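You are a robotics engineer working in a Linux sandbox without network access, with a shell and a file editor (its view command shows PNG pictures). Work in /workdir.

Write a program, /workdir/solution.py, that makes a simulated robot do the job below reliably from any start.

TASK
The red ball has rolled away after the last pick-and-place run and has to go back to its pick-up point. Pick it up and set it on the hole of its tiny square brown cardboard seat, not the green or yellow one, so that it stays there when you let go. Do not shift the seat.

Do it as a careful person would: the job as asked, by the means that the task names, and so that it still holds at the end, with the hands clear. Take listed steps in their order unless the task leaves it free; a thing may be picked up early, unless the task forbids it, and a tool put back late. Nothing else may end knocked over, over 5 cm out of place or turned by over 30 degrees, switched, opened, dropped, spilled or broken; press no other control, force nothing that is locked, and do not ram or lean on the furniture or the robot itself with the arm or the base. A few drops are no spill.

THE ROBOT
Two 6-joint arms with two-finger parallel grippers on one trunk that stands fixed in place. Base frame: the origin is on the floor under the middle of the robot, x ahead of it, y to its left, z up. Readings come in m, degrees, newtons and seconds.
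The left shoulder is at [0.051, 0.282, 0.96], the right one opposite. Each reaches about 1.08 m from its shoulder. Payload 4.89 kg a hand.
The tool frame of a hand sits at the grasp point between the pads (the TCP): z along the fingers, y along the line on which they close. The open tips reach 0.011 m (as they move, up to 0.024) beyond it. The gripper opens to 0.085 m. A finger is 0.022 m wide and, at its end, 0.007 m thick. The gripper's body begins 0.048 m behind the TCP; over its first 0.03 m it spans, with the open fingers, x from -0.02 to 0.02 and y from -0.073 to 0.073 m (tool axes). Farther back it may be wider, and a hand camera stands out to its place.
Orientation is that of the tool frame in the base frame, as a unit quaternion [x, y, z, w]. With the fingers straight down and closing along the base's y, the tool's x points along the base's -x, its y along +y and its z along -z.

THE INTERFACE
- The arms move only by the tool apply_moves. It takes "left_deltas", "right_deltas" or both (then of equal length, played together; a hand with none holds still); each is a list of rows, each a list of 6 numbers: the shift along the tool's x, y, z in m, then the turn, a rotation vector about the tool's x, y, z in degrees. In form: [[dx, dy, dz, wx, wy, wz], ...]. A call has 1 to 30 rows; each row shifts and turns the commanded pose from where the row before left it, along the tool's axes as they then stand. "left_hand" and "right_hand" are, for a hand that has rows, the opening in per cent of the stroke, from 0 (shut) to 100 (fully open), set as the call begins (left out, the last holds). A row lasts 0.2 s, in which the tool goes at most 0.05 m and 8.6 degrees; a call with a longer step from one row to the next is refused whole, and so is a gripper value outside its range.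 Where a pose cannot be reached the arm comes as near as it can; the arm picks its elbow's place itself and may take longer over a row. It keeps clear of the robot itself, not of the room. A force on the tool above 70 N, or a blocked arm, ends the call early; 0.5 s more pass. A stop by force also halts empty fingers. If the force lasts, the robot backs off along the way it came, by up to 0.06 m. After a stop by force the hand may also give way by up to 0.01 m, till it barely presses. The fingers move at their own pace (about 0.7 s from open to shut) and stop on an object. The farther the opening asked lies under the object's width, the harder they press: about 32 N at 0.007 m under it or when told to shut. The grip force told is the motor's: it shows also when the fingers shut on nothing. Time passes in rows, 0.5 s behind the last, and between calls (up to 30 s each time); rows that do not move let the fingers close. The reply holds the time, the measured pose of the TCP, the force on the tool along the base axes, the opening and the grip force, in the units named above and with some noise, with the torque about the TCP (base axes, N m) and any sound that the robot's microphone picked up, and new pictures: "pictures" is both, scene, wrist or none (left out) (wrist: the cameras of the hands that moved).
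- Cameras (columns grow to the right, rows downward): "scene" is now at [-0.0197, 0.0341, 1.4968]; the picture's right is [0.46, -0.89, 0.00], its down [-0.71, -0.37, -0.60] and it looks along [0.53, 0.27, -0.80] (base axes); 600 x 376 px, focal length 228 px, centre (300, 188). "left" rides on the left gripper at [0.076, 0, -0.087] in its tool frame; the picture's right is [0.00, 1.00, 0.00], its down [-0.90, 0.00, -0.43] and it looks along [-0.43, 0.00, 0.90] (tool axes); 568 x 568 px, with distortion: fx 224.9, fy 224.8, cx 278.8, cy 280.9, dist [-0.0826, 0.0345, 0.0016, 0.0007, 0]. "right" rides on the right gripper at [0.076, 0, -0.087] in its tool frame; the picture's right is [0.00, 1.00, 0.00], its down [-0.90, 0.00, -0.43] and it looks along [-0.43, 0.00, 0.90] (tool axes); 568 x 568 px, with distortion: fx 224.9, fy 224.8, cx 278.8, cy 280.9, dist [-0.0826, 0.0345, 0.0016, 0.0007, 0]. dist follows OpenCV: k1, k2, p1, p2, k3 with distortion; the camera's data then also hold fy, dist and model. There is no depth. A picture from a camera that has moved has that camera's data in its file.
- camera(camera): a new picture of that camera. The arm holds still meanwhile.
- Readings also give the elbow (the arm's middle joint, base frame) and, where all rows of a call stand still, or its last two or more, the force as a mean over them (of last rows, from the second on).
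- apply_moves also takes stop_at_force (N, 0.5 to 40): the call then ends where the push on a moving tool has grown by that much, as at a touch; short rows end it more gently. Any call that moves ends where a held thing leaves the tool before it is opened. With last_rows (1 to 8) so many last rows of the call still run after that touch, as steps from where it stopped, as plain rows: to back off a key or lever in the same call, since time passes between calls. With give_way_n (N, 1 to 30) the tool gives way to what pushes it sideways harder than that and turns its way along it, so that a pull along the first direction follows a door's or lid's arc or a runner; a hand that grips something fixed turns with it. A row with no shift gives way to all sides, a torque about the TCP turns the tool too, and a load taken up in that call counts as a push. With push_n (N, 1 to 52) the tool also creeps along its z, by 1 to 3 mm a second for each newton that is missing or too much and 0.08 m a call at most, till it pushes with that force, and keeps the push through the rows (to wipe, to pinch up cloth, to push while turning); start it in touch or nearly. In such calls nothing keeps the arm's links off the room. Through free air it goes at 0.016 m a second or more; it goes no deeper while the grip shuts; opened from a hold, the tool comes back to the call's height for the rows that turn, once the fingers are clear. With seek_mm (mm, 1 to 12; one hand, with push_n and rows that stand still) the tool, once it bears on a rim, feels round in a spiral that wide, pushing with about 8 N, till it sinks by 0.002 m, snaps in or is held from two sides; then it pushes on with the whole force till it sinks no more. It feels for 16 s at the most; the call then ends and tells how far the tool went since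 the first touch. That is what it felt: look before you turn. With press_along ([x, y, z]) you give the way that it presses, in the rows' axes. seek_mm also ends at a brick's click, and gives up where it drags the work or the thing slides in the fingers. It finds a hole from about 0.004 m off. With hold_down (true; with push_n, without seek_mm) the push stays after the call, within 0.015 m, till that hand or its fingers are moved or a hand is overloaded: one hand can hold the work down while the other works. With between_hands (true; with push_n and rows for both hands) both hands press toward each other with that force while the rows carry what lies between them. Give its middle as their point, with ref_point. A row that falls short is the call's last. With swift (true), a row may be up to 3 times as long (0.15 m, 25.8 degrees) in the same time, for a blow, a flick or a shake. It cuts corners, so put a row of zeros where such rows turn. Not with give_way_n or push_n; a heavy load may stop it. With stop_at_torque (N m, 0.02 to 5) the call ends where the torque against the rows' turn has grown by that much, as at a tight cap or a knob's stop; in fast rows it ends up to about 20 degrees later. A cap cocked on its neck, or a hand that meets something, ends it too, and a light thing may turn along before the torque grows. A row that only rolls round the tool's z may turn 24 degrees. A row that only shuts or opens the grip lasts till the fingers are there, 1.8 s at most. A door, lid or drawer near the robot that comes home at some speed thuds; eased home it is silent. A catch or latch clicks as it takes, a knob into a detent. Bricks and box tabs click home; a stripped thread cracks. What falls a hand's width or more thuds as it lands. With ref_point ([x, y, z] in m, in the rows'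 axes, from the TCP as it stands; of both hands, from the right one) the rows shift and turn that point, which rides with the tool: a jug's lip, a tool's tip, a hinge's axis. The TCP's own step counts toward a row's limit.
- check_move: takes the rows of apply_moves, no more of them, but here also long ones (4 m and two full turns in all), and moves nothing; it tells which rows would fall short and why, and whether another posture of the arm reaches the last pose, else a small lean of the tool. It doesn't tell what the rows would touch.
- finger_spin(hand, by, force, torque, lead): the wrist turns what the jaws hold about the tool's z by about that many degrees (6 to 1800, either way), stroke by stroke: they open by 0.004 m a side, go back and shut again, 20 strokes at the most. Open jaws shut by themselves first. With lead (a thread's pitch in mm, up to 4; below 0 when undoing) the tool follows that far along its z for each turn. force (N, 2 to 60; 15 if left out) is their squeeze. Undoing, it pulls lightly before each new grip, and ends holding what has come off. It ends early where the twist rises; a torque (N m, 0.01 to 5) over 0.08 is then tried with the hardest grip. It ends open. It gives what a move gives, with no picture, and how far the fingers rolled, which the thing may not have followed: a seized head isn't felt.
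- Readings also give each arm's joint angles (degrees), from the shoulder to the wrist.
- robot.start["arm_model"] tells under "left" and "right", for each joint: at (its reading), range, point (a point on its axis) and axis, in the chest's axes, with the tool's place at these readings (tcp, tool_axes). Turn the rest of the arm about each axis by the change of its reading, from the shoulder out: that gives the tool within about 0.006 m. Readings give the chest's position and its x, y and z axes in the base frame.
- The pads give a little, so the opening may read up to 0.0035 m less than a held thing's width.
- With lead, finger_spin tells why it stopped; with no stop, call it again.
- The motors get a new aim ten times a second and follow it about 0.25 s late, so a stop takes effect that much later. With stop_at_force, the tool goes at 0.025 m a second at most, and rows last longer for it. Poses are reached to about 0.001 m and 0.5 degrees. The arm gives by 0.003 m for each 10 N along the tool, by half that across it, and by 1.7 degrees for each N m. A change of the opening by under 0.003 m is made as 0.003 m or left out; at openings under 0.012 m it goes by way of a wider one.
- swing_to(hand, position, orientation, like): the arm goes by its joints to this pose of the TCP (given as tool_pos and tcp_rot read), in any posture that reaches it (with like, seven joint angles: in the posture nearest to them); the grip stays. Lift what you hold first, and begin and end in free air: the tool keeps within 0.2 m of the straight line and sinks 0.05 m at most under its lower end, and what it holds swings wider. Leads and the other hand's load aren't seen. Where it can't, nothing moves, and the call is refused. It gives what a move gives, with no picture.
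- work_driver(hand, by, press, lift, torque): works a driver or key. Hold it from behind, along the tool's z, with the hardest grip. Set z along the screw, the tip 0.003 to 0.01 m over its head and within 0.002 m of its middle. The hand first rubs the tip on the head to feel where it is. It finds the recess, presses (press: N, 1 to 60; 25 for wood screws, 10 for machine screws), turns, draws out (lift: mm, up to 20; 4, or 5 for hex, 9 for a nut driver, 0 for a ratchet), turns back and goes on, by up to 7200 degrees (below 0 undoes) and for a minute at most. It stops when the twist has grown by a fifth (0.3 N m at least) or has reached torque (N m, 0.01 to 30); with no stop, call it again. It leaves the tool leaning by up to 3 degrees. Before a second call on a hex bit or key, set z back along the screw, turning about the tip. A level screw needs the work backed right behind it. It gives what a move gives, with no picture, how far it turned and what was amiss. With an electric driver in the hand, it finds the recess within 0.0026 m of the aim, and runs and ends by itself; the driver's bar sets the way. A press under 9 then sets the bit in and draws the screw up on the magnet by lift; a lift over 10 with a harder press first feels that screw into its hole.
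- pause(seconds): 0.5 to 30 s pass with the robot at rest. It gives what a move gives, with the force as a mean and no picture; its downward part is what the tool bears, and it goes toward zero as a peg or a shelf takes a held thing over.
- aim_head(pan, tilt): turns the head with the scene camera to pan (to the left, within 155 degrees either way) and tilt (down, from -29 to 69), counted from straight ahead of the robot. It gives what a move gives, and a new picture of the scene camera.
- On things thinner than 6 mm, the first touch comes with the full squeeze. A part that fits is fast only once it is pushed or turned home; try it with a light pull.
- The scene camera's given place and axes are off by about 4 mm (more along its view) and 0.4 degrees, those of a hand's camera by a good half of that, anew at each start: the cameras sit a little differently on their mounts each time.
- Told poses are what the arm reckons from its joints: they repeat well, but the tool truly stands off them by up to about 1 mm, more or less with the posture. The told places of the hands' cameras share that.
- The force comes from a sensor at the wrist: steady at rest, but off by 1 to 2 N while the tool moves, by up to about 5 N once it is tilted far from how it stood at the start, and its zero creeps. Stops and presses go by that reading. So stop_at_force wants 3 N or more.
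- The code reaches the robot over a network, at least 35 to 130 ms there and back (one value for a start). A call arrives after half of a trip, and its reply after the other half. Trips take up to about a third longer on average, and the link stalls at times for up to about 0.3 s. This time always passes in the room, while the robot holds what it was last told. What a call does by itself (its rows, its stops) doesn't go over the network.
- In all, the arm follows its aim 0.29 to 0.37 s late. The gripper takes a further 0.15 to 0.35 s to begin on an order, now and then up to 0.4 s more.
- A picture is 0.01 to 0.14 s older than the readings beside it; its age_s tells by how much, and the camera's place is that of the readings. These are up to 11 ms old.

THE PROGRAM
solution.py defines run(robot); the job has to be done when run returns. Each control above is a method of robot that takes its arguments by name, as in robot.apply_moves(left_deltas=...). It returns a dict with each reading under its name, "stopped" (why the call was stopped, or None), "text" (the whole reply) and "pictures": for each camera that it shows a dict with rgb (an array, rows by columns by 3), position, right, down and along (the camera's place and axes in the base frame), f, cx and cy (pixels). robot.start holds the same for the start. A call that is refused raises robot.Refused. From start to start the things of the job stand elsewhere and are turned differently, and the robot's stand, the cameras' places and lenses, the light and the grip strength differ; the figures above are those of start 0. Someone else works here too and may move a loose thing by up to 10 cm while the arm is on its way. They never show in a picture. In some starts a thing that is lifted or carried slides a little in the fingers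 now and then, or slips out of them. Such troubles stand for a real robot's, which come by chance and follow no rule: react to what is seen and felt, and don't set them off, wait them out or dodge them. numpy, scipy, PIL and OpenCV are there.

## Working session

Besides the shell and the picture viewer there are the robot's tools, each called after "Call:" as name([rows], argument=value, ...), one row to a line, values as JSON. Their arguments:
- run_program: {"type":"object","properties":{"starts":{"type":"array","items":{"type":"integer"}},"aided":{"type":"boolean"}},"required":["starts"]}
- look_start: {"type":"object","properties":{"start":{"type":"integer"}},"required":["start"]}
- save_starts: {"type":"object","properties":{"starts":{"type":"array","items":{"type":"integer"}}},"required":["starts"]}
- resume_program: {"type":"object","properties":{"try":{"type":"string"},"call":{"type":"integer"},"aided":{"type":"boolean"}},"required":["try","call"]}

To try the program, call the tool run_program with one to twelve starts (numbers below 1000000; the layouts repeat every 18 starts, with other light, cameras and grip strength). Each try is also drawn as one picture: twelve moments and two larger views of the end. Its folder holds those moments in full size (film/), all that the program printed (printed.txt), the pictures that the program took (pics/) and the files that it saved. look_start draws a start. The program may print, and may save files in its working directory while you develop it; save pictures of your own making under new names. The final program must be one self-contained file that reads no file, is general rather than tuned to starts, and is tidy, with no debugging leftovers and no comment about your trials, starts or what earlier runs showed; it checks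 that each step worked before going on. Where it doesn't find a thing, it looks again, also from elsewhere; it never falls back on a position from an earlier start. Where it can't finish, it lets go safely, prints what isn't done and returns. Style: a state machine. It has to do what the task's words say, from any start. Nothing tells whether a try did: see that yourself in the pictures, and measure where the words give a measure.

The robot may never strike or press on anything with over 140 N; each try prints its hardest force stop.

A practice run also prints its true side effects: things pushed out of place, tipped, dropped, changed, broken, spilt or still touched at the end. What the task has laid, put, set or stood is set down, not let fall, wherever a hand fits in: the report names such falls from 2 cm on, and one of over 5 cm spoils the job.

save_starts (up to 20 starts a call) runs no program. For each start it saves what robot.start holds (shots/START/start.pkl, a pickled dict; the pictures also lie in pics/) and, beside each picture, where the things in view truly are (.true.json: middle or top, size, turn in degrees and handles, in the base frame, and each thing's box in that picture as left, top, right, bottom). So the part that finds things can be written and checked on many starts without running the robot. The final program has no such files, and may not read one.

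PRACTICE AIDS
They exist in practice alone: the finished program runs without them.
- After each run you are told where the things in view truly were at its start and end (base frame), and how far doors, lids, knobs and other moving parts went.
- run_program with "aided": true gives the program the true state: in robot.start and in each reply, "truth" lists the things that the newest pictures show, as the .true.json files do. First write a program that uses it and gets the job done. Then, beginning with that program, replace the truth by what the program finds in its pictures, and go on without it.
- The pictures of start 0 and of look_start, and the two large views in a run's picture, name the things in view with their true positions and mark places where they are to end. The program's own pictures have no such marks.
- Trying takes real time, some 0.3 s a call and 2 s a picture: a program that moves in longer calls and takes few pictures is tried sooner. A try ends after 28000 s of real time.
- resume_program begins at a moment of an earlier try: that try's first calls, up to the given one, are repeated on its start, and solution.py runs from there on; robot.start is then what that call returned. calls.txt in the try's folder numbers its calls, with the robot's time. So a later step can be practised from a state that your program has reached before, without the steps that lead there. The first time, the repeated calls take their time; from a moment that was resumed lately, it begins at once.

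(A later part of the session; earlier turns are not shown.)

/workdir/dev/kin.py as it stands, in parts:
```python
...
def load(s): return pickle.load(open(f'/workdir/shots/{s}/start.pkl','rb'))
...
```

View /workdir/v/w.png

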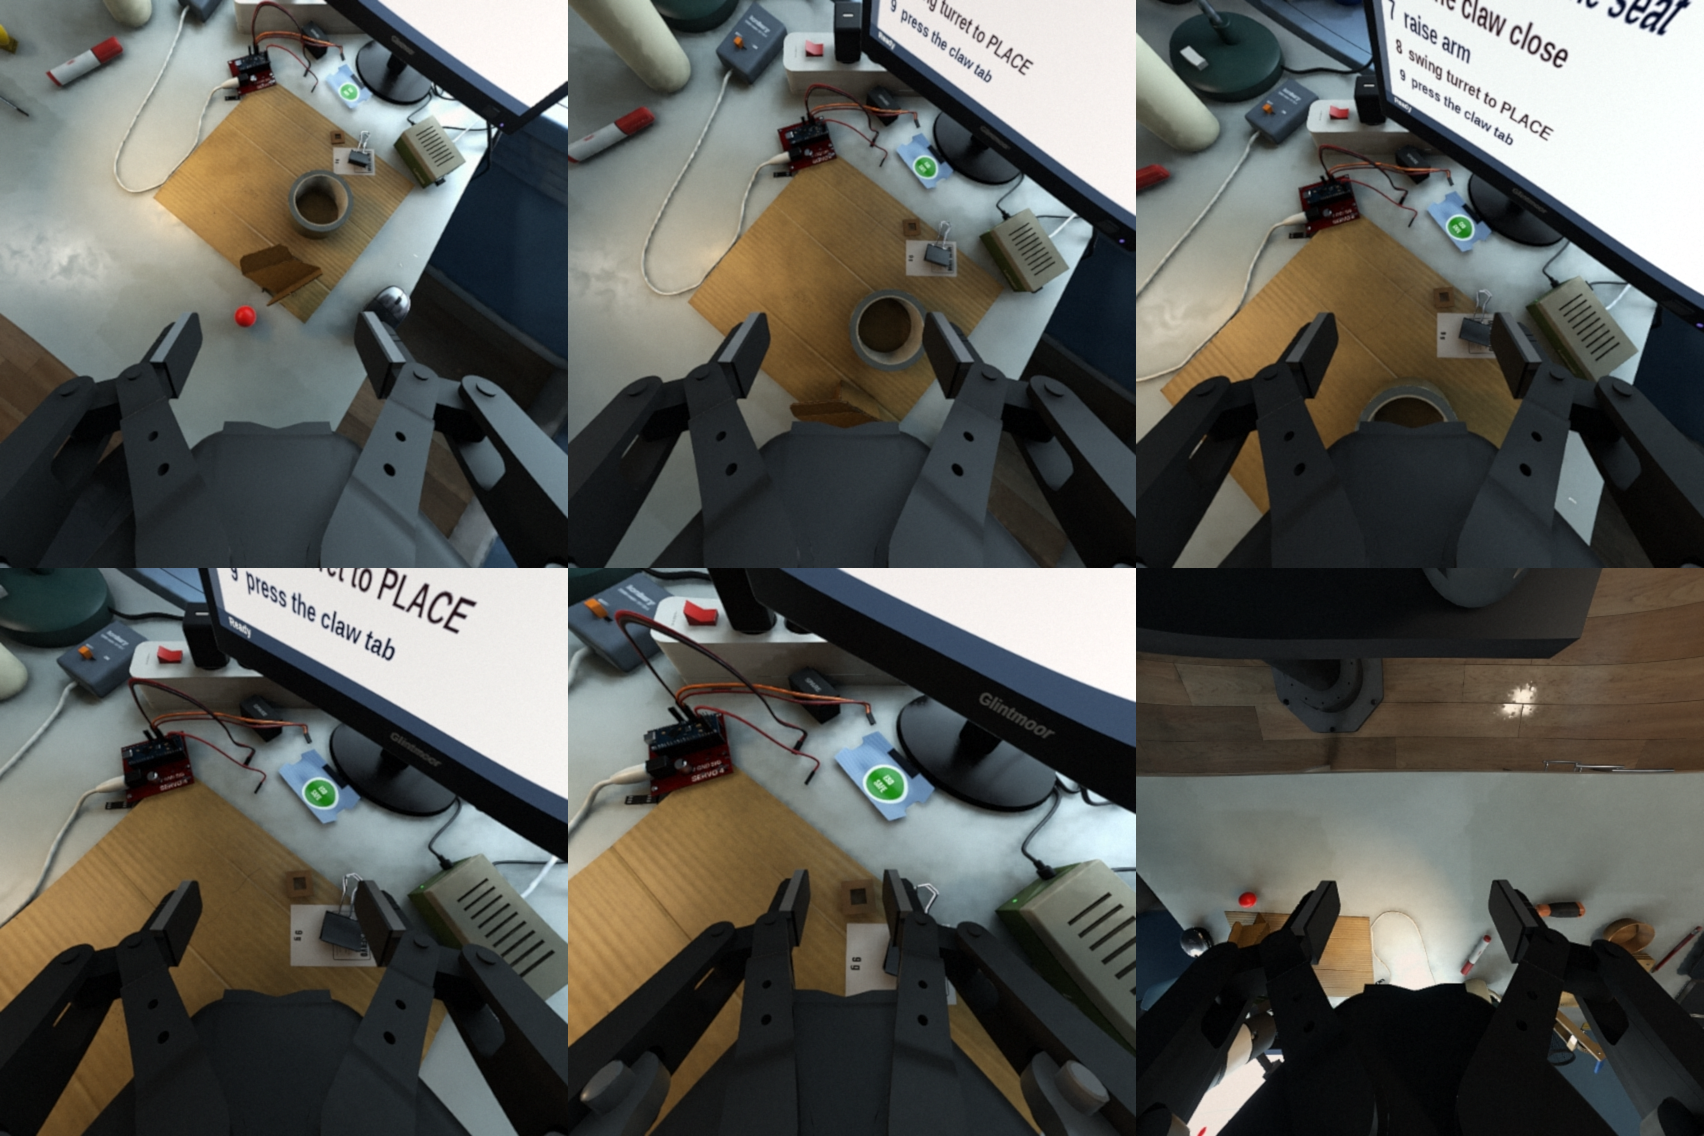

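View /workdir/runs/002_start3/film.png

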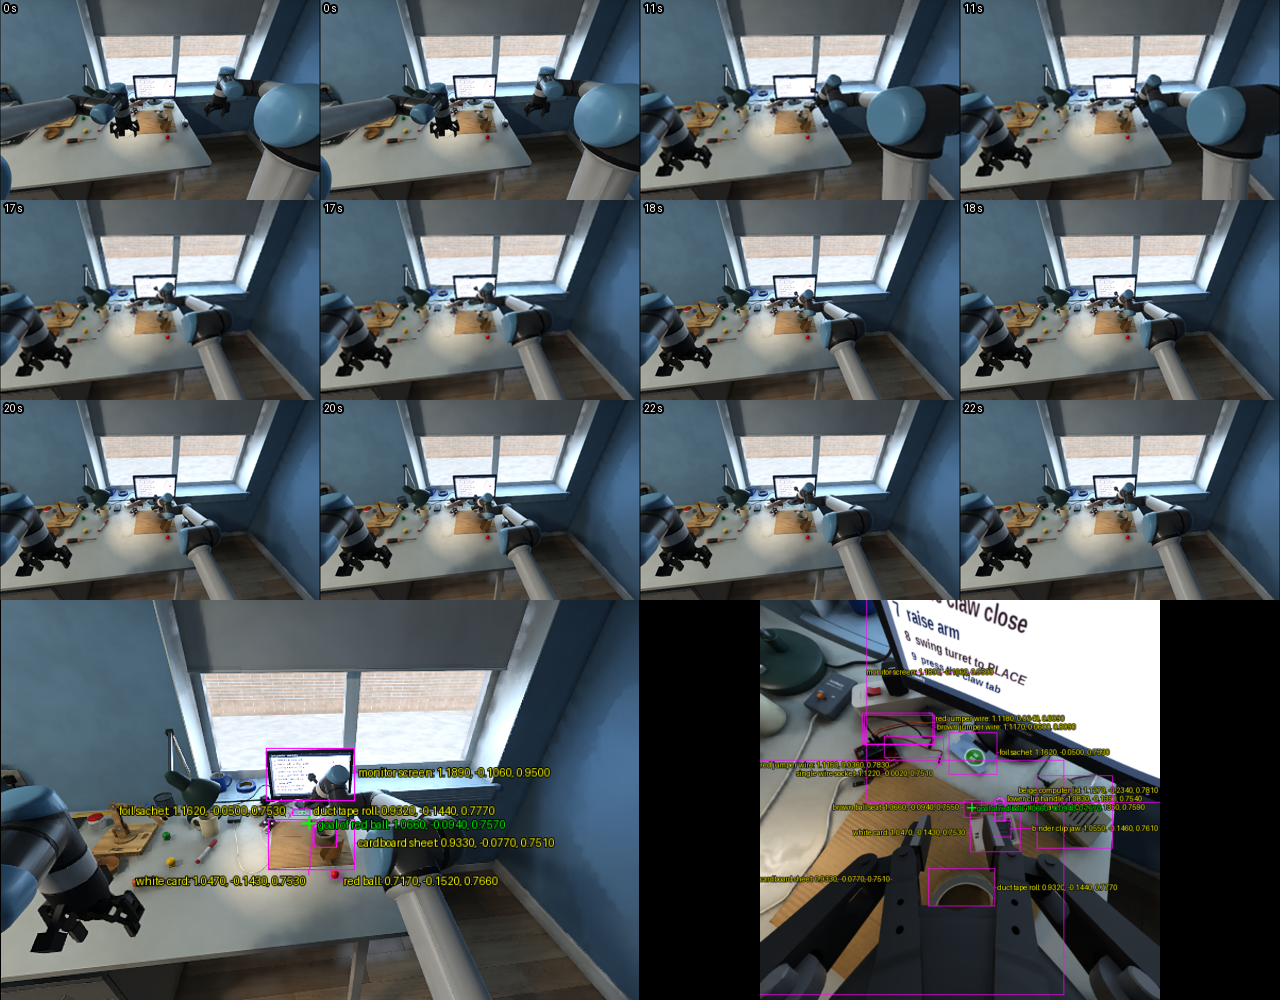

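```bash
cd /workdir/dev; cat > vis.py <<'EOF'
import numpy as np, cv2, json, pickle, glob
from PIL import Image
def loadpic(path):
    d=json.load(open(path[:-4]+'.json')); d={k:(np.array(v) if isinstance(v,list) else v) for k,v in d.items()}
    d['rgb']=np.array(Image.open(path).convert('RGB')); return d
def project(pic,P):
    Q=(np.asarray(P)-pic['position'])@np.array([pic['right'],pic['down'],pic['along']]).T
    x,y=Q[...,0]/Q[...,2],Q[...,1]/Q[...,2]
    k1,k2,p1,p2,k3=pic.get('dist',np.zeros(5)); r=x*x+y*y; g=1+r*(k1+r*(k2+r*k3))
    xd=x*g+2*p1*x*y+p2*(r+2*x*x); yd=y*g+p1*(r+2*y*y)+2*p2*x*y
    return np.stack([pic['cx']+pic['f']*xd,pic['cy']+pic.get('fy',pic['f'])*yd],-1)
def top(pic,c,half,res,z):
    n=int(round(half/res)); g=np.arange(-n,n+1)*res
    X,Y=np.meshgrid(c[0]-g,c[1]-g,indexing='ij')
    uv=project(pic,np.stack([X,Y,np.full_like(X,z)],-1)).astype(np.float32)
    return cv2.remap(pic['rgb'],uv[...,0],uv[...,1],cv2.INTER_CUBIC)
EOF
python3 -c "
from vis import *
rows=[]
for s,seat in ((0,[0.916,0.056]),(3,[1.066,-0.094])):
    f=sorted(glob.glob(f'../runs/002_start{s}/pics/*_right.png'))[-5:]
    r=[]
    for p in f:
        im=top(loadpic(p),seat,0.035,0.0002,0.757); im=np.clip(im*1.6,0,255).astype(np.uint8); cv2.drawMarker(im,(175,175),(0,255,0),cv2.MARKER_CROSS,8); r.append(im)
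    rows.append(np.hstack(r))
Image.fromarray(np.vstack(rows)).save('../v/z.png')
"
ls /workdir/runs/002_start3/film; python3 -c "
from PIL import Image
a=Image.open('/workdir/runs/002_start3/pics/017_scene.png').crop((240,90,420,270)).resize((900,900),Image.BICUBIC)
b=Image.open('/workdir/runs/002_start0/pics/017_scene.png').crop((320,50,520,250)).resize((900,900),Image.BICUBIC)
M=Image.new('RGB',(1800,900));M.paste(a,(0,0));M.paste(b,(900,0));M.save('/workdir/v/w.png')"
```

```text
00_0s.png
01_0s.png
02_11s.png
03_11s.png
04_17s.png
05_17s.png
06_18s.png
07_18s.png
08_20s.png
09_20s.png
10_22s.png
11_22s.png
```

View /workdir/v/z.png

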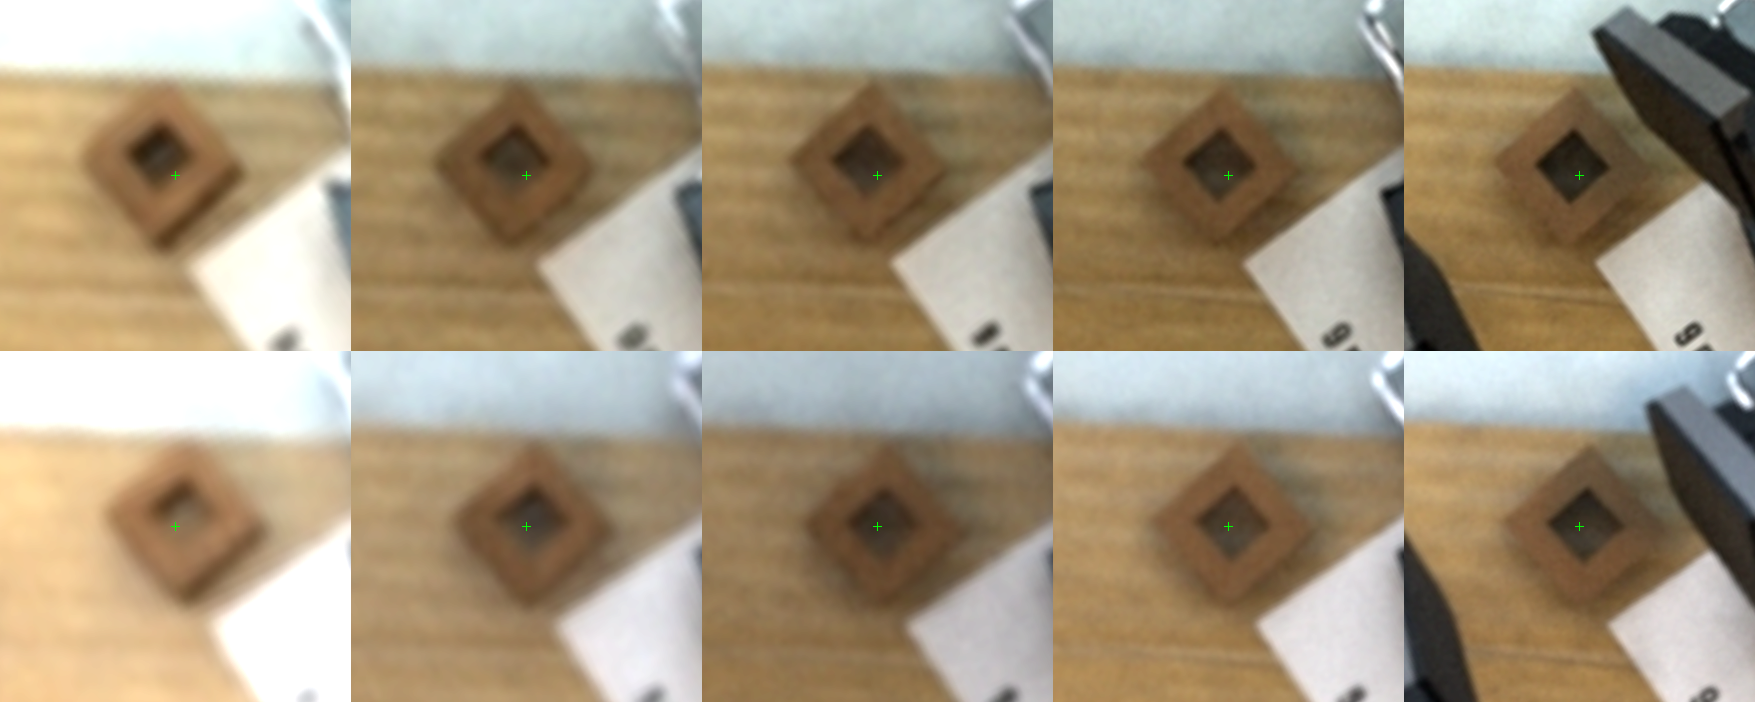

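View /workdir/v/w.png

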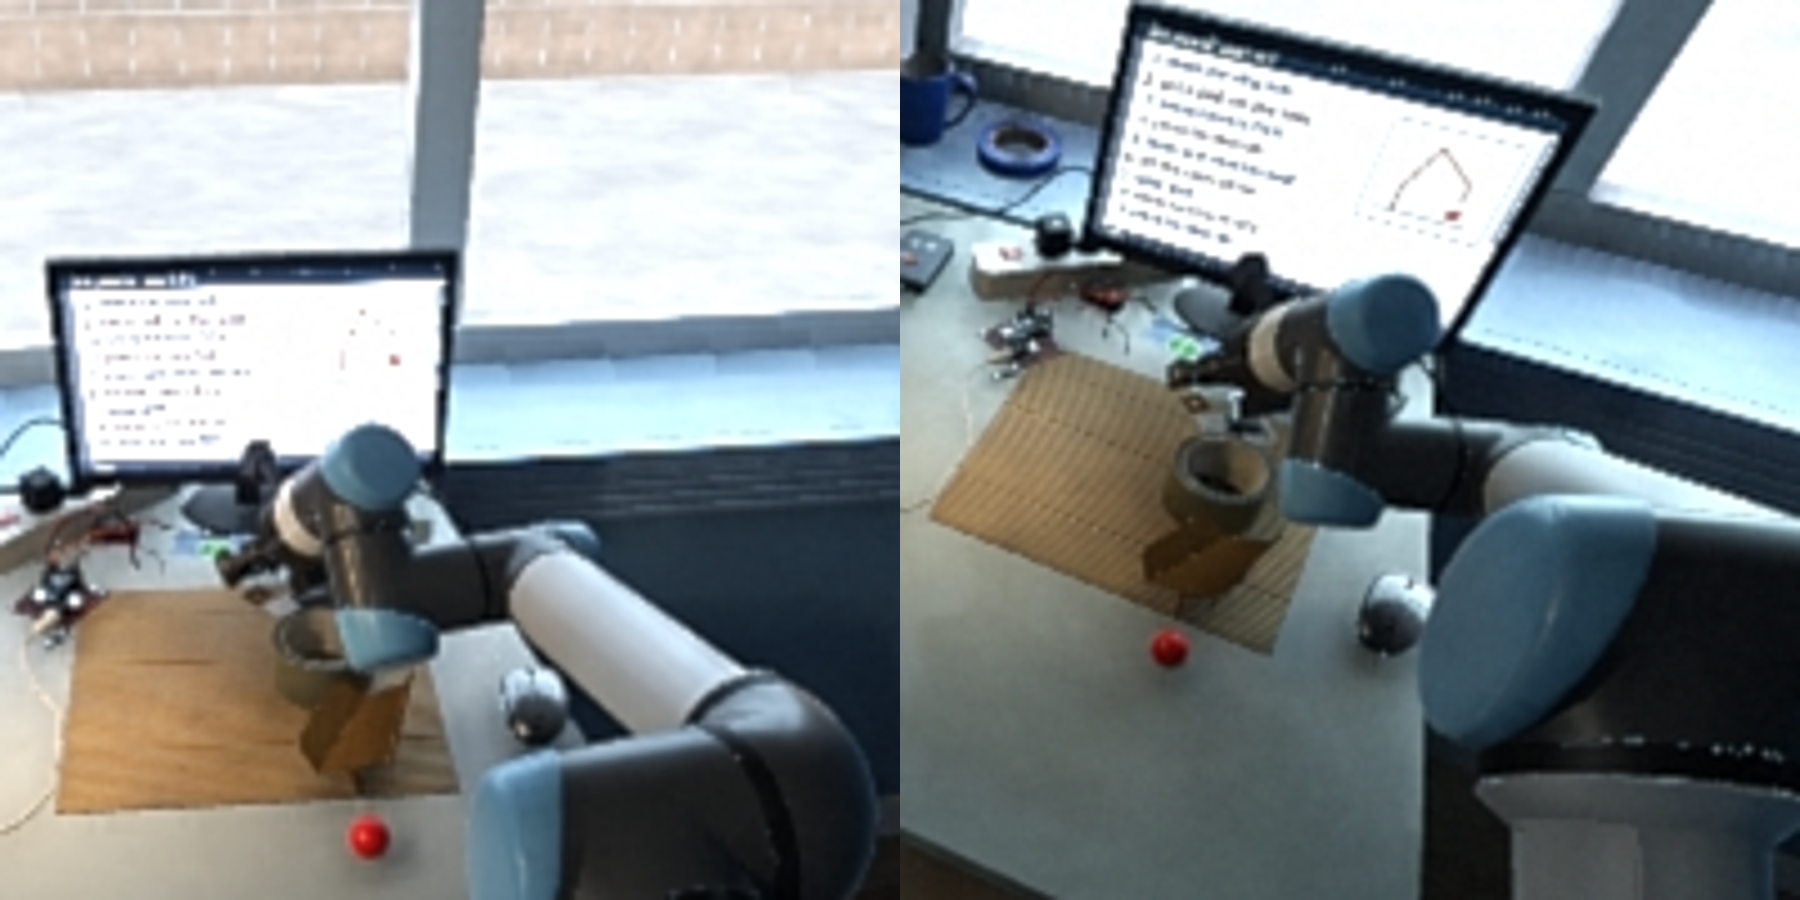

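```bash
cd /workdir; cat > solution.py <<'EOF'
import numpy as np, pickle
from scipy.spatial.transform import Rotation as Rot
np.set_printoptions(precision=4,suppress=True,linewidth=200)
def orient(tilt,az,roll):
    R0=np.diag([-1.,1,-1])
    return Rot.from_euler('z',az,degrees=True).as_matrix()@Rot.from_euler('y',-tilt,degrees=True).as_matrix()@R0@Rot.from_euler('z',roll,degrees=True).as_matrix()
G=np.array([-0.002,0,0.0145])
class H:
    def __init__(s,robot,hand):
        s.r=robot;s.h=hand;s.last=robot.start;s.ang=np.zeros(3)
    def pose(s):
        R=Rot.from_quat(s.last[s.h+'_tcp_rot']).as_matrix()
        return np.array(s.last[s.h+'_tool_pos'])+R@G,R
    def go(s,p,ang=None,step=0.03,**kw):
        ang=s.ang if ang is None else np.array(ang,float)
        p0,R0=s.pose(); p=np.array(p)
        n=int(max(1,np.ceil(np.linalg.norm(p-p0)/step),np.ceil(np.abs(ang-s.ang).sum()/7.5)))
        rows=[];pc,Rc=p0-R0@G,R0
        for i in range(1,n+1):
            Rn=orient(*(s.ang+(ang-s.ang)*i/n)); pn=p0+(p-p0)*i/n-Rn@G
            rows.append([*(Rc.T@(pn-pc)),*Rot.from_matrix(Rc.T@Rn).as_rotvec(degrees=True)]);pc,Rc=pn,Rn
        for i in range(0,n,30):
            s.last=s.r.apply_moves(**{s.h+'_deltas':[[float(x) for x in r] for r in rows[i:i+30]]},**kw)
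            if s.last['stopped']: break
        s.ang=ang
        p1,R1=s.pose()
        print(s.h,'at',p1,'err',(p1-p).round(4),s.last['stopped'],'F',s.last[s.h+'_force'],'w',s.last[s.h+'_width'],s.last[s.h+'_gripper_force'],'t',s.last['time_s'],s.last.get('sound',''))
    def grip(s,pc):
        s.last=s.r.apply_moves(**{s.h+'_deltas':[[0]*6]*2,s.h+'_hand':pc}); print('grip',s.last[s.h+'_width'],s.last[s.h+'_gripper_force'],s.last[s.h+'_force'],s.last['time_s'])
def run(robot):
    T={t['name']:t for t in robot.start['truth']}
    seat=np.array(T['brown ball seat']['top']); ball=np.array(T['red ball']['centre'])
    hand='right' if seat[1]<0.02 else 'left'; sg=1 if hand=='right' else -1
    A=H(robot,hand);B=H(robot,'left' if sg>0 else 'right')
    p,_=B.pose(); B.go([0.36,p[1],p[2]]); B.go([0.36,sg*0.35,1.05])
    def ang(p,t=38 ): return [t,np.degrees(np.arctan2(p[1]+sg*0.42,p[0]-0.06))+sg*6,sg*180]
    log=[]
    def shot(tag):
        r=robot.camera(camera=hand); log.append((tag,r,A.last))
        T={t['name']:t for t in r['truth']}
        if 'red ball' in T: ball[:]=T['red ball']['centre']
        p,R=A.pose()
        print('   shot',tag,'ball',T.get('red ball',{}).get('centre'),'in hand',R.T@(ball-p),'seat',T.get('brown ball seat',{}).get('top',T.get('brown ball seat',{}).get('centre')))
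    tl=38 if np.hypot(seat[0]-.06,seat[1]+sg*.42)<1.04 else 40
    a=ang(seat,tl)
    A.go([seat[0]-0.3,seat[1]-0.06,0.96],a);shot('survey')
    A.go([seat[0]-0.3,seat[1]+0.02,0.96],a);shot('survey')
    A.go([seat[0]-0.18,seat[1]+0.02,0.96],a);shot('survey')
    A.go([seat[0]-0.18,seat[1]-0.06,0.96],a);shot('survey')
    for k in range(3):
        a=ang(ball,tl)
        A.go([ball[0]-0.03,ball[1],0.88],a,**{hand+'_hand':70});shot('ball high')
        A.go([ball[0]-0.01,ball[1],0.81],a);shot('ball low')
        A.go(ball+[0,0,0.0005],a,step=0.012);shot('ball at')
        if np.linalg.norm(A.pose()[0]-ball)>0.005: continue
        A.grip(0);shot('gripped')
        A.go(ball+[-0.01,0,0.02],a,step=0.01);shot('lifted')
        A.go([ball[0]-0.01,ball[1],0.865],a);shot('high')
        a=ang(seat,tl)
        A.go([seat[0]-0.04,seat[1],0.865],a);shot('carried')
        if A.last[hand+'_width']<0.02 or A.last['stopped']:
            print(A.last['text']); robot.pause(seconds=3); A.go([seat[0]-0.25,seat[1],0.96],a,**{hand+'_hand':70}); shot('lost'); continue
        A.go([seat[0]-0.04,seat[1],0.81],a);shot('near')
        A.go([seat[0]-0.03,seat[1],0.79],a);shot('near')
        off=ball-A.pose()[0]
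        A.go(seat+[0,0,0.0157+0.005]-off,a,step=0.01);shot('over')
        A.go(seat+[0,0,0.0157-0.004]-off,a,step=0.0005,stop_at_force=3);shot('touch')
        print(A.last['text'])
        A.grip(55);shot('open')
        A.go(A.pose()[0]+[-0.015,0,0.04],a,step=0.01);shot('clear')
        A.go(A.pose()[0]+[-0.06,0,0.07],a);shot('end')
        break
    pickle.dump(log,open('log.pkl','wb'))
EOF
```

```text
(no output)
```

Call:
run_program(starts=[0,3], aided=true)

```text
start 0: the program ran to its end; ended at 43 s after 39 calls; force stops 0; side effects: none; picture: runs/003_start0/film.png
truly, at the start (base frame, m): red ball middle [0.577, -0.007, 0.766], turned -15.0 degrees; brown ball seat top [0.916, 0.056, 0.757], turned -48.0 degrees; lamp shade middle [0.626, 0.446, 1.127], turned to -0.0 degrees (shut 0.0, open -35.0); right mouse button middle [0.732, -0.191, 0.774], slid to -0.0 (shut 0.0, open 0.001); mouse wheel middle [0.736, -0.178, 0.773], turned to 0.0 degrees (shut 0.0, open 360.0); left mouse button middle [0.736, -0.165, 0.774], slid to -0.0 (shut 0.0, open 0.001); computer mouse middle [0.71, -0.175, 0.766], turned -98.0 degrees; cardboard chute middle [0.655, -0.006, 0.792], turned -90.0 degrees; white power cable middle [0.76, 0.329, 0.753]; duct tape roll middle [0.782, 0.006, 0.777], turned -90.0 degrees; lamp arm middle [0.793, 0.541, 1.189], turned to -0.0 degrees (shut 0.0, open 30.0); beige computer lid middle [0.976, -0.085, 0.781], turned -112.0 degrees; green mini computer middle [0.976, -0.085, 0.763], turned -112.0 degrees; binder clip middle [0.904, 0.004, 0.76], turned -70.0 degrees; binder clip jaw middle [0.905, 0.004, 0.761], turned to -0.0 degrees (shut 0.0, open 28.0); cardboard sheet middle [0.783, 0.073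, 0.751], turned -92.0 degrees
truly, at the end (base frame, m): red ball middle [0.916, 0.055, 0.773], turned 2.0 degrees; brown ball seat top [0.916, 0.055, 0.757], turned -48.0 degrees; duct tape roll middle [0.782, 0.006, 0.777], turned -90.0 degrees; cardboard sheet middle [0.783, 0.072, 0.751], turned -92.0 degrees; binder clip jaw middle [0.905, 0.004, 0.761], turned to -0.0 degrees (shut 0.0, open 28.0); white card middle [0.897, 0.007, 0.753], turned -144.0 degrees; binder clip middle [0.904, 0.004, 0.76], turned -70.0 degrees; upper clip handle middle [0.933, 0.014, 0.759], turned to -0.0 degrees (shut 0.0, open 145.0); lower clip handle middle [0.933, 0.014, 0.754], turned to 0.0 degrees (shut 0.0, open 176.0); cardboard chute middle [0.655, -0.006, 0.792], turned -90.0 degrees; red jumper wire middle [0.966, 0.185, 0.783]; monitor screen middle [1.04, 0.044, 0.95], turned to -0.0 degrees (shut 0.0, open 16.0); single wire socket middle [0.972, 0.148, 0.751], turned -170.0 degrees; brown jumper wire middle [0.968, 0.21, 0.809]; red jumper wire middle [0.968, 0.214, 0.809]; foil sachet middle [1.012, 0.099, 0.753]
truly, parts that move: lamp shade turns from 0 (shut) to -35 (open) degrees: -0 at the start, -0 to -0 on the way, -0 at the end; right mouse button slides from 0 (shut) to 1 (open) mm: -0 at the start, -0 to -0 on the way, -0 at the end; mouse wheel turns from 0 (shut) to 360 (open) degrees: 0 at the start, 0 to 0 on the way, 0 at the end; left mouse button slides from 0 (shut) to 1 (open) mm: -0 at the start, -0 to -0 on the way, -0 at the end; lamp arm turns from 0 (shut) to 30 (open) degrees: -0 at the start, -0 to -0 on the way, -0 at the end; binder clip jaw turns from 0 (shut) to 28 (open) degrees: -0 at the start, -0 to -0 on the way, -0 at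 the end; upper clip handle turns from 0 (shut) to 145 (open) degrees: 0 at the start, 0 to 0 on the way, -0 at the end; lower clip handle turns from 0 (shut) to 176 (open) degrees: 0 at the start, 0 to 0 on the way, 0 at the end
t [0.8759 0.0563 0.809 ] err [-0.0001  0.0003 -0.001 ] None F [-0.3, -1.9, 3.9] w 0.0328 31.4 t 31.3 
   shot near ball [0.873, 0.057, 0.813] in hand [ 0.0001  0.0008 -0.0049] seat [0.916, 0.056, 0.755]
left at [0.8854 0.0556 0.7907] err [-0.0006 -0.0004  0.0007] None F [-0.4, -1.8, 3.8] w 0.0328 32.1 t 32.2 
   shot near ball [0.883, 0.057, 0.794] in hand [-0.0002 -0.0001 -0.0043] seat [0.916, 0.056, 0.755]
left at [0.9188 0.0551 0.7748] err [0.0004 0.0005 0.0004] None F [-0.7, -1.7, 3.7] w 0.0328 31.7 t 33.8 
   shot over ball [0.916, 0.056, 0.779] in hand [ 0.0004  0.0005 -0.0051] seat [0.916, 0.056, 0.755]
left at [0.9191 0.0546 0.769 ] err [0.0007 0.     0.0036] stopped in row 16 (left hand): the force on the tool changed by as much as was asked; the commanded pose now lies on the row's line, as far along as the tool got F [-0.4, -1.7, 4.9] w 0.0328 32.2 t 37.7 
   shot touch ball [0.917, 0.055, 0.773] in hand [ 0.0008  0.0006 -0.0044] seat [0.916, 0.055, 0.755]
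time_s: 37.7
left_tool_pos: [0.9127, 0.0581, 0.7817]
left_tcp_rot: [0.917, -0.234, 0.313, 0.081]
left_force: [-0.4, -1.7, 4.9]
left_wrist_torque: [0.36, 0.22, 0.14]
left_width: 0.0328
left_gripper_force: 32.2
left_joint angles: [12.0, 62.8, 0.0, 65.1, 164.3, 79.9, 166.8]
left_elbow: [0.428, 0.335, 1.1541]
right_tool_pos: [0.3586, -0.3505, 1.0645]
right_tcp_rot: [0.001, 1.0, 0.0, 0.0]
right_force: [-0.1, 0.4, -0.2]
right_wrist_torque: [-0.06, -0.01, -0.01]
right_width: 0.0851
right_gripper_force: 0.0
right_joint angles: [-12.7, -30.5, 0.0, 123.4, 92.8, 90.0, -12.7]
right_elbow: [-0.149, -0.366, 1.326]
left joints allow a turn about the tool's z of: [340.0, 0.0]
chest position: [-0.0001, 0.0001, 0.96]
chest axes: [[1.0, 0.0, 0.0], [0.0, 1.0, 0.0], [0.0, 0.0, 1.0]]
head pan, tilt: [27.2, 53.3]
stopped in row 16 (left hand): the force on the tool changed by as much as was asked; the commanded pose now lies on the row's line, as far along as the tool got
grip 0.0468 0.1 [-0.6, -1.7, 3.5] 39.3
   shot open ball [0.916, 0.055, 0.773] in hand [ 0.0004  0.0012 -0.005 ] seat [0.916, 0.055, 0.755]
left at [0.9039 0.0549 0.8085] err [-0.0001  0.0002 -0.0003] None F [0.0, -1.9, 3.3] w 0.0468 0.0 t 41.0 
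   shot clear ball [0.916, 0.055, 0.773] in hand [-0.0138 -0.0059  0.0344] seat [0.916, 0.055, 0.755]
left at [0.8438 0.0542 0.8781] err [-0.0001 -0.0007 -0.0003] None F [0.1, -1.9, 3.6] w 0.0468 0.1 t 42.6 
   shot end ball [0.916, 0.055, 0.773] in hand [-0.0153 -0.0359  0.1214] seat [0.916, 0.055, 0.755]

start 3: the program ran to its end; ended at 43 s after 39 calls; force stops 0; side effects: none; picture: runs/003_start3/film.png
truly, at the start (base frame, m): red ball middle [0.717, -0.152, 0.766], turned -122.0 degrees; brown ball seat top [1.066, -0.094, 0.757], turned -48.0 degrees; lamp shade middle [0.776, 0.296, 1.127], turned to -0.0 degrees (shut 0.0, open -35.0); computer mouse middle [0.86, -0.325, 0.766], turned -98.0 degrees; right mouse button middle [0.882, -0.341, 0.774], slid to -0.0 (shut 0.0, open 0.001); left mouse button middle [0.886, -0.315, 0.774], slid to -0.0 (shut 0.0, open 0.001); cardboard chute middle [0.805, -0.156, 0.792], turned -90.0 degrees; white power cable middle [0.91, 0.179, 0.753]
truly, at the end (base frame, m): red ball middle [1.066, -0.094, 0.773], turned -126.0 degrees; brown ball seat top [1.066, -0.094, 0.757], turned -48.0 degrees; duct tape roll middle [0.932, -0.144, 0.777], turned -90.0 degrees; cardboard sheet middle [0.933, -0.077, 0.751], turned -92.0 degrees; binder clip jaw middle [1.055, -0.146, 0.761], turned to -0.0 degrees (shut 0.0, open 28.0); white card middle [1.047, -0.143, 0.753], turned -144.0 degrees; brown ball seat middle [1.066, -0.094, 0.755], turned -48.0 degrees; binder clip middle [1.054, -0.146, 0.76], turned -70.0 degrees; upper clip handle middle [1.083, -0.135, 0.759], turned to -0.0 degrees (shut 0.0, open 145.0); lower clip handle middle [1.083, -0.135, 0.754], turned to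 0.0 degrees (shut 0.0, open 176.0); cardboard chute middle [0.805, -0.156, 0.792], turned -90.0 degrees; monitor screen middle [1.189, -0.106, 0.95], turned to -0.0 degrees (shut 0.0, open 16.0); red jumper wire middle [1.116, 0.036, 0.783]; single wire socket middle [1.122, -0.002, 0.751], turned -170.0 degrees; brown jumper wire middle [1.117, 0.06, 0.809]; red jumper wire middle [1.118, 0.064, 0.809]
truly, parts that move: lamp shade turns from 0 (shut) to -35 (open) degrees: -0 at the start, -0 to -0 on the way, -0 at the end; right mouse button slides from 0 (shut) to 1 (open) mm: -0 at the start, -0 to -0 on the way, -0 at the end; left mouse button slides from 0 (shut) to 1 (open) mm: -0 at the start, -0 to -0 on the way, -0 at the end; monitor screen turns from 0 (shut) to 16 (open) degrees: -0 at the start, -0 to -0 on the way, -0 at the end; mouse wheel turns from 0 (shut) to 360 (open) degrees: 0 at the start, 0 to 0 on the way, 0 at the end; binder clip jaw turns from 0 (shut) to 28 (open) degrees: -0 at the start, -0 to -0 on the way, -0 at the end; upper clip handle turns from 0 (shut) to 145 (open) degrees: 0 at the start, 0 to 0 on the way, -0 at the end; lower clip handle turns from 0 (shut) to 176 (open) degrees: 0 at the start, 0 to 0 on the way, 0 at the end
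err [0.0006 0.0001 0.0003] None F [1.3, 0.9, 0.8] w 0.0329 30.7 t 31.9 
   shot near ball [1.027, -0.093, 0.81] in hand [ 0.0003 -0.0007  0.0007] seat [1.066, -0.094, 0.755]
right at [ 1.0361 -0.0948  0.7896] err [ 0.0001 -0.0008 -0.0004] None F [0.3, 0.8, 0.8] w 0.0329 31.0 t 32.9 
   shot near ball [1.036, -0.094, 0.789] in hand [-0.0002 -0.0008  0.0006] seat [1.066, -0.094, 0.755]
right at [ 1.066  -0.094   0.7787] err [-0.0001  0.0008  0.0004] None F [0.4, 0.7, 0.5] w 0.0329 30.8 t 34.5 
   shot over ball [1.066, -0.094, 0.778] in hand [-0.0005 -0.      0.0005] seat [1.066, -0.094, 0.755]
right at [ 1.066  -0.0943  0.7735] err [-0.0001  0.0005  0.0042] stopped in row 15 (right hand): the force on the tool changed by as much as was asked; the commanded pose now lies on the row's line, as far along as the tool got F [0.7, 0.9, 2.5] w 0.0329 30.4 t 38.1 
   shot touch ball [1.066, -0.094, 0.773] in hand [-0.0002 -0.0003  0.0005] seat [1.066, -0.094, 0.755]
time_s: 38.1
left_tool_pos: [0.3575, 0.3499, 1.0645]
left_tcp_rot: [0.0, 1.0, 0.0, 0.0]
left_force: [0.0, -0.4, -0.8]
left_wrist_torque: [0.06, 0.0, -0.01]
left_width: 0.0852
left_gripper_force: 0.1
left_joint angles: [-12.7, -30.6, 0.0, 123.4, 92.8, 90.0, -12.7]
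left_elbow: [-0.1501, 0.366, 1.326]
right_tool_pos: [1.0589, -0.0975, 0.7859]
right_tcp_rot: [0.919, 0.196, 0.335, -0.071]
right_force: [0.7, 0.9, 2.5]
right_wrist_torque: [-0.13, 0.14, -0.06]
right_width: 0.0329
right_gripper_force: 30.4
right_joint angles: [8.2, 85.9, 0.0, 16.1, 141.0, 79.8, 167.7]
right_elbow: [0.479, -0.3531, 0.9898]
right joints allow a turn about the tool's z of: [0.0, -340.0]
chest position: [0.0001, 0.0001, 0.9601]
chest axes: [[1.0, 0.0, 0.0], [0.0, 1.0, 0.0], [0.0, 0.0, 1.0]]
head pan, tilt: [-7.1, 31.2]
stopped in row 15 (right hand): the force on the tool changed by as much as was asked; the commanded pose now lies on the row's line, as far along as the tool got
grip 0.0468 0.0 [0.5, 0.8, 1.1] 39.8
   shot open ball [1.066, -0.094, 0.773] in hand [-0.0002 -0.0003  0.0005] seat [1.066, -0.094, 0.755]
right at [ 1.0515 -0.0944  0.8131] err [ 0.0005 -0.0001 -0.0004] None F [0.6, 0.4, 0.9] w 0.0468 0.0 t 41.6 
   shot clear ball [1.066, -0.094, 0.773] in hand [-0.0155  0.0054  0.0393] seat [1.066, -0.094, 0.755]
right at [ 0.9912 -0.0936  0.8826] err [-0.0003  0.0008 -0.0005] None F [0.6, 0.4, 0.3] w 0.0468 0.1 t 43.2 
   shot end ball [1.066, -0.094, 0.773] in hand [-0.0184  0.031   0.1277] seat [1.066, -0.094, 0.755]
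```

```bash
cd /workdir; head -32 runs/003_start0/printed.txt | cut -c1-150; python3 -c "
from PIL import Image
import glob,pickle
log=pickle.load(open('runs/003_start0/log.pkl','rb'))
print([l[0] for l in log]); print(log[8][2].keys())
M=Image.new('RGB',(568*3,568*2))
for i,k in enumerate([0,6,7,11,13,16]): M.paste(Image.fromarray(log[k][1]['pictures']['left']['rgb']),(568*(i%3),568*(i//3)))
M.save('v/w.png')"
```

```text
right at [ 0.3607 -0.2812  0.9484] err [ 0.0007 -0.0003 -0.0002] None F [0.3, 0.5, -0.2] w 0.0851 0.0 t 3.3 
right at [ 0.3608 -0.3507  1.0497] err [ 0.0008 -0.0007 -0.0003] None F [-0.6, 1.2, 0.0] w 0.0851 0.1 t 4.9 
left at [ 0.6163 -0.001   0.9607] err [0.0003 0.003  0.0007] None F [-0.3, -1.3, 3.9] w 0.0851 0.1 t 12.9 
   shot survey ball [0.577, -0.007, 0.766] in hand [-0.1432  0.0286  0.1348] seat [0.916, 0.056, 0.755]
left at [0.6161 0.0759 0.9593] err [ 0.0001 -0.0001 -0.0007] None F [-0.3, -2.3, 3.6] w 0.0851 0.0 t 14.3 
   shot survey ball [0.577, -0.007, 0.766] in hand [-0.1152  0.091   0.1556] seat [0.916, 0.056, 0.755]
left at [0.7362 0.0767 0.9594] err [ 0.0002  0.0007 -0.0006] None F [-0.2, -1.7, 2.8] w 0.0851 0.1 t 15.9 
   shot survey ball [0.577, -0.007, 0.766] in hand [-0.1964  0.1499  0.0934] seat [0.916, 0.056, 0.755]
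left at [ 0.7362 -0.0043  0.9608] err [ 0.0002 -0.0003  0.0008] None F [-0.4, -1.9, 3.3] w 0.0851 0.0 t 17.3 
   shot survey ball [0.577, -0.007, 0.766] in hand [-0.2285  0.0806  0.0676] seat [0.916, 0.056, 0.755]
left at [ 0.5462 -0.0077  0.8798] err [-0.0008 -0.0007 -0.0002] None F [-0.6, -2.2, 3.5] w 0.0591 0.0 t 19.5 
   shot ball high ball [0.577, -0.007, 0.766] in hand [-0.0538 -0.0226  0.1024] seat [0.916, 0.056, 0.755]
left at [ 0.5671 -0.0072  0.8102] err [ 0.0001 -0.0002  0.0002] None F [-1.0, -1.7, 3.8] w 0.0591 0.0 t 20.9 
   shot ball low ball [0.577, -0.007, 0.766] in hand [-0.0217 -0.0073  0.0391] seat [0.916, 0.056, 0.755]
left at [ 0.5769 -0.0062  0.7667] err [-0.0001  0.0008  0.0002] None F [-1.5, -1.9, 3.5] w 0.0591 0.0 t 22.4 
   shot ball at ball [0.577, -0.007, 0.766] in hand [0.0001 0.0005 0.0009] seat [0.916, 0.056, 0.755]
grip 0.0328 31.8 [-1.0, -1.9, 4.1] 24.2
   shot gripped ball [0.577, -0.007, 0.766] in hand [0.0002 0.0006 0.0008] seat [0.916, 0.056, 0.755]
left at [ 0.5667 -0.0072  0.7858] err [-0.0003 -0.0002 -0.0002] None F [-1.0, -1.9, 3.2] w 0.0328 32.1 t 25.6 
   shot lifted ball [0.567, -0.008, 0.786] in hand [0.0008 0.0003 0.0003] seat [0.916, 0.056, 0.755]
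left at [ 0.5573 -0.0087  0.8652] err [ 0.0003 -0.0007  0.0002] None F [-0.8, -2.1, 3.6] w 0.0328 31.5 t 26.9 
   shot high ball [0.557, -0.01, 0.865] in hand [0.0004 0.0011 0.0006] seat [0.916, 0.056, 0.755]
left at [0.8761 0.0563 0.8673] err [0.0001 0.0003 0.0023] None F [-0.5, -1.8, 3.7] w 0.0328 31.8 t 29.9 
   shot carried ball [0.876, 0.056, 0.868] in hand [ 0.0005  0.0003 -0.0005] seat [0.916, 0.056, 0.755]
left at [0.8759 0.0563 0.809 ] err [-0.0001  0.0003 -0.001 ] None F [-0.3, -1.9, 3.9] w 0.0328 31.4 t 31.3 
   shot near ball [0.873, 0.057, 0.813] in hand [ 0.0001  0.0008 -0.0049] seat [0.916, 0.056, 0.755]
left at [0.8854 0.0556 0.7907] err [-0.0006 -0.0004  0.0007] None F [-0.4, -1.8, 3.8] w 0.0328 32.1 t 32.2 
   shot near ball [0.883, 0.057, 0.794] in hand [-0.0002 -0.0001 -0.0043] seat [0.916, 0.056, 0.755]
left at [0.9188 0.0551 0.7748] err [0.0004 0.0005 0.0004] None F [-0.7, -1.7, 3.7] w 0.0328 31.7 t 33.8 
   shot over ball [0.916, 0.056, 0.779] in hand [ 0.0004  0.0005 -0.0051] seat [0.916, 0.056, 0.755]
left at [0.9191 0.0546 0.769 ] err [0.0007 0.     0.0036] stopped in row 16 (left hand): the force on the tool changed by as much as was asked; the co
   shot touch ball [0.917, 0.055, 0.773] in hand [ 0.0008  0.0006 -0.0044] seat [0.916, 0.055, 0.755]
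['survey', 'survey', 'survey', 'survey', 'ball high', 'ball low', 'ball at', 'gripped', 'lifted', 'high', 'carried', 'near', 'near', 'over', 'touch', 'open', 'clear', 'end']
dict_keys(['stopped', 'text', 'time_s', 'left_tool_pos', 'left_tcp_rot', 'left_force', 'left_wrist_torque', 'left_width', 'left_gripper_force', 'left_joint angles', 'left_elbow', 'right_tool_pos', 'right_tcp_rot', 'right_force', 'right_wrist_torque', 'right_width', 'right_gripper_force', 'right_joint angles', 'right_elbow', "left joints allow a turn about the tool's z of", 'chest position', 'chest axes', 'head pan, tilt', 'truth', 'pictures'])
```

View /workdir/v/w.png

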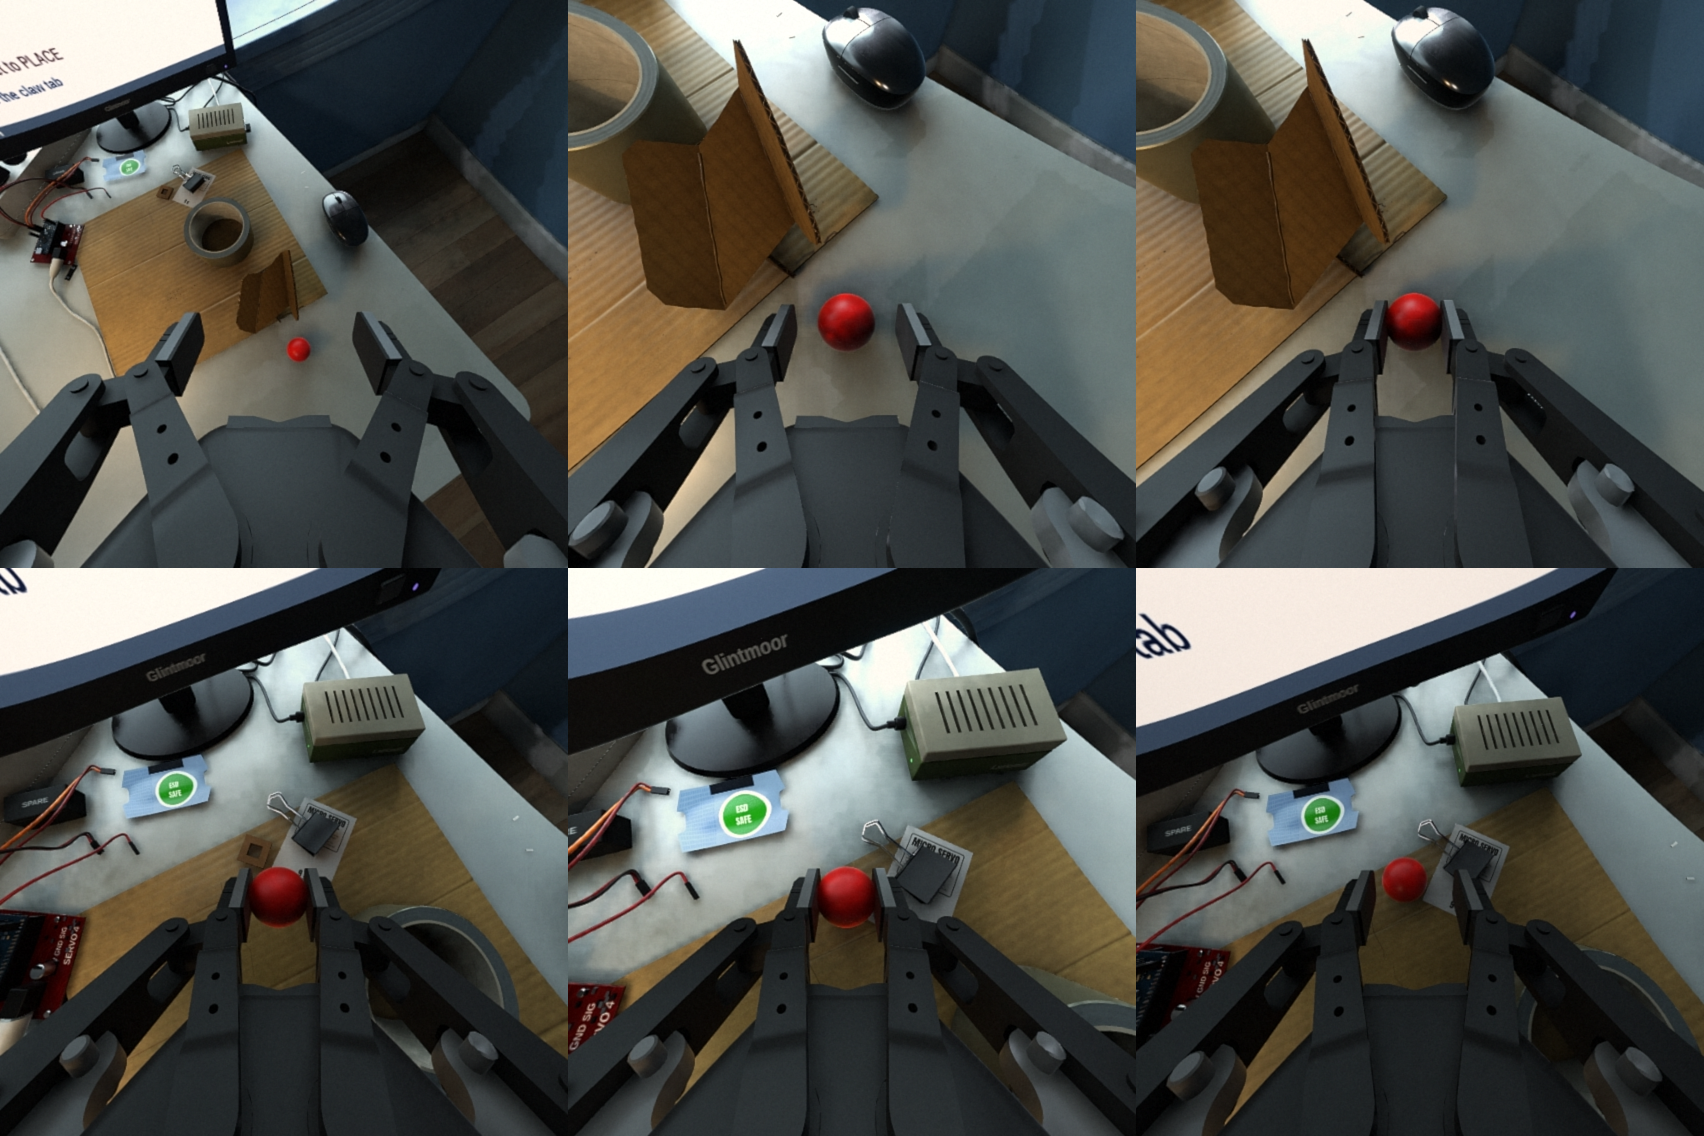

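```bash
cd /workdir; python3 - <<'EOF'
s=open('solution.py').read()
s=s.replace("np.set_printoptions(","_f=open('dbg.txt','w')\n_p=print\ndef print(*a): _p(*a,file=_f,flush=True)\nnp.set_printoptions(")
open('solution.py','w').write(s)
EOF
cp solution.py dev/aided1.py
```

```text
(no output)
```

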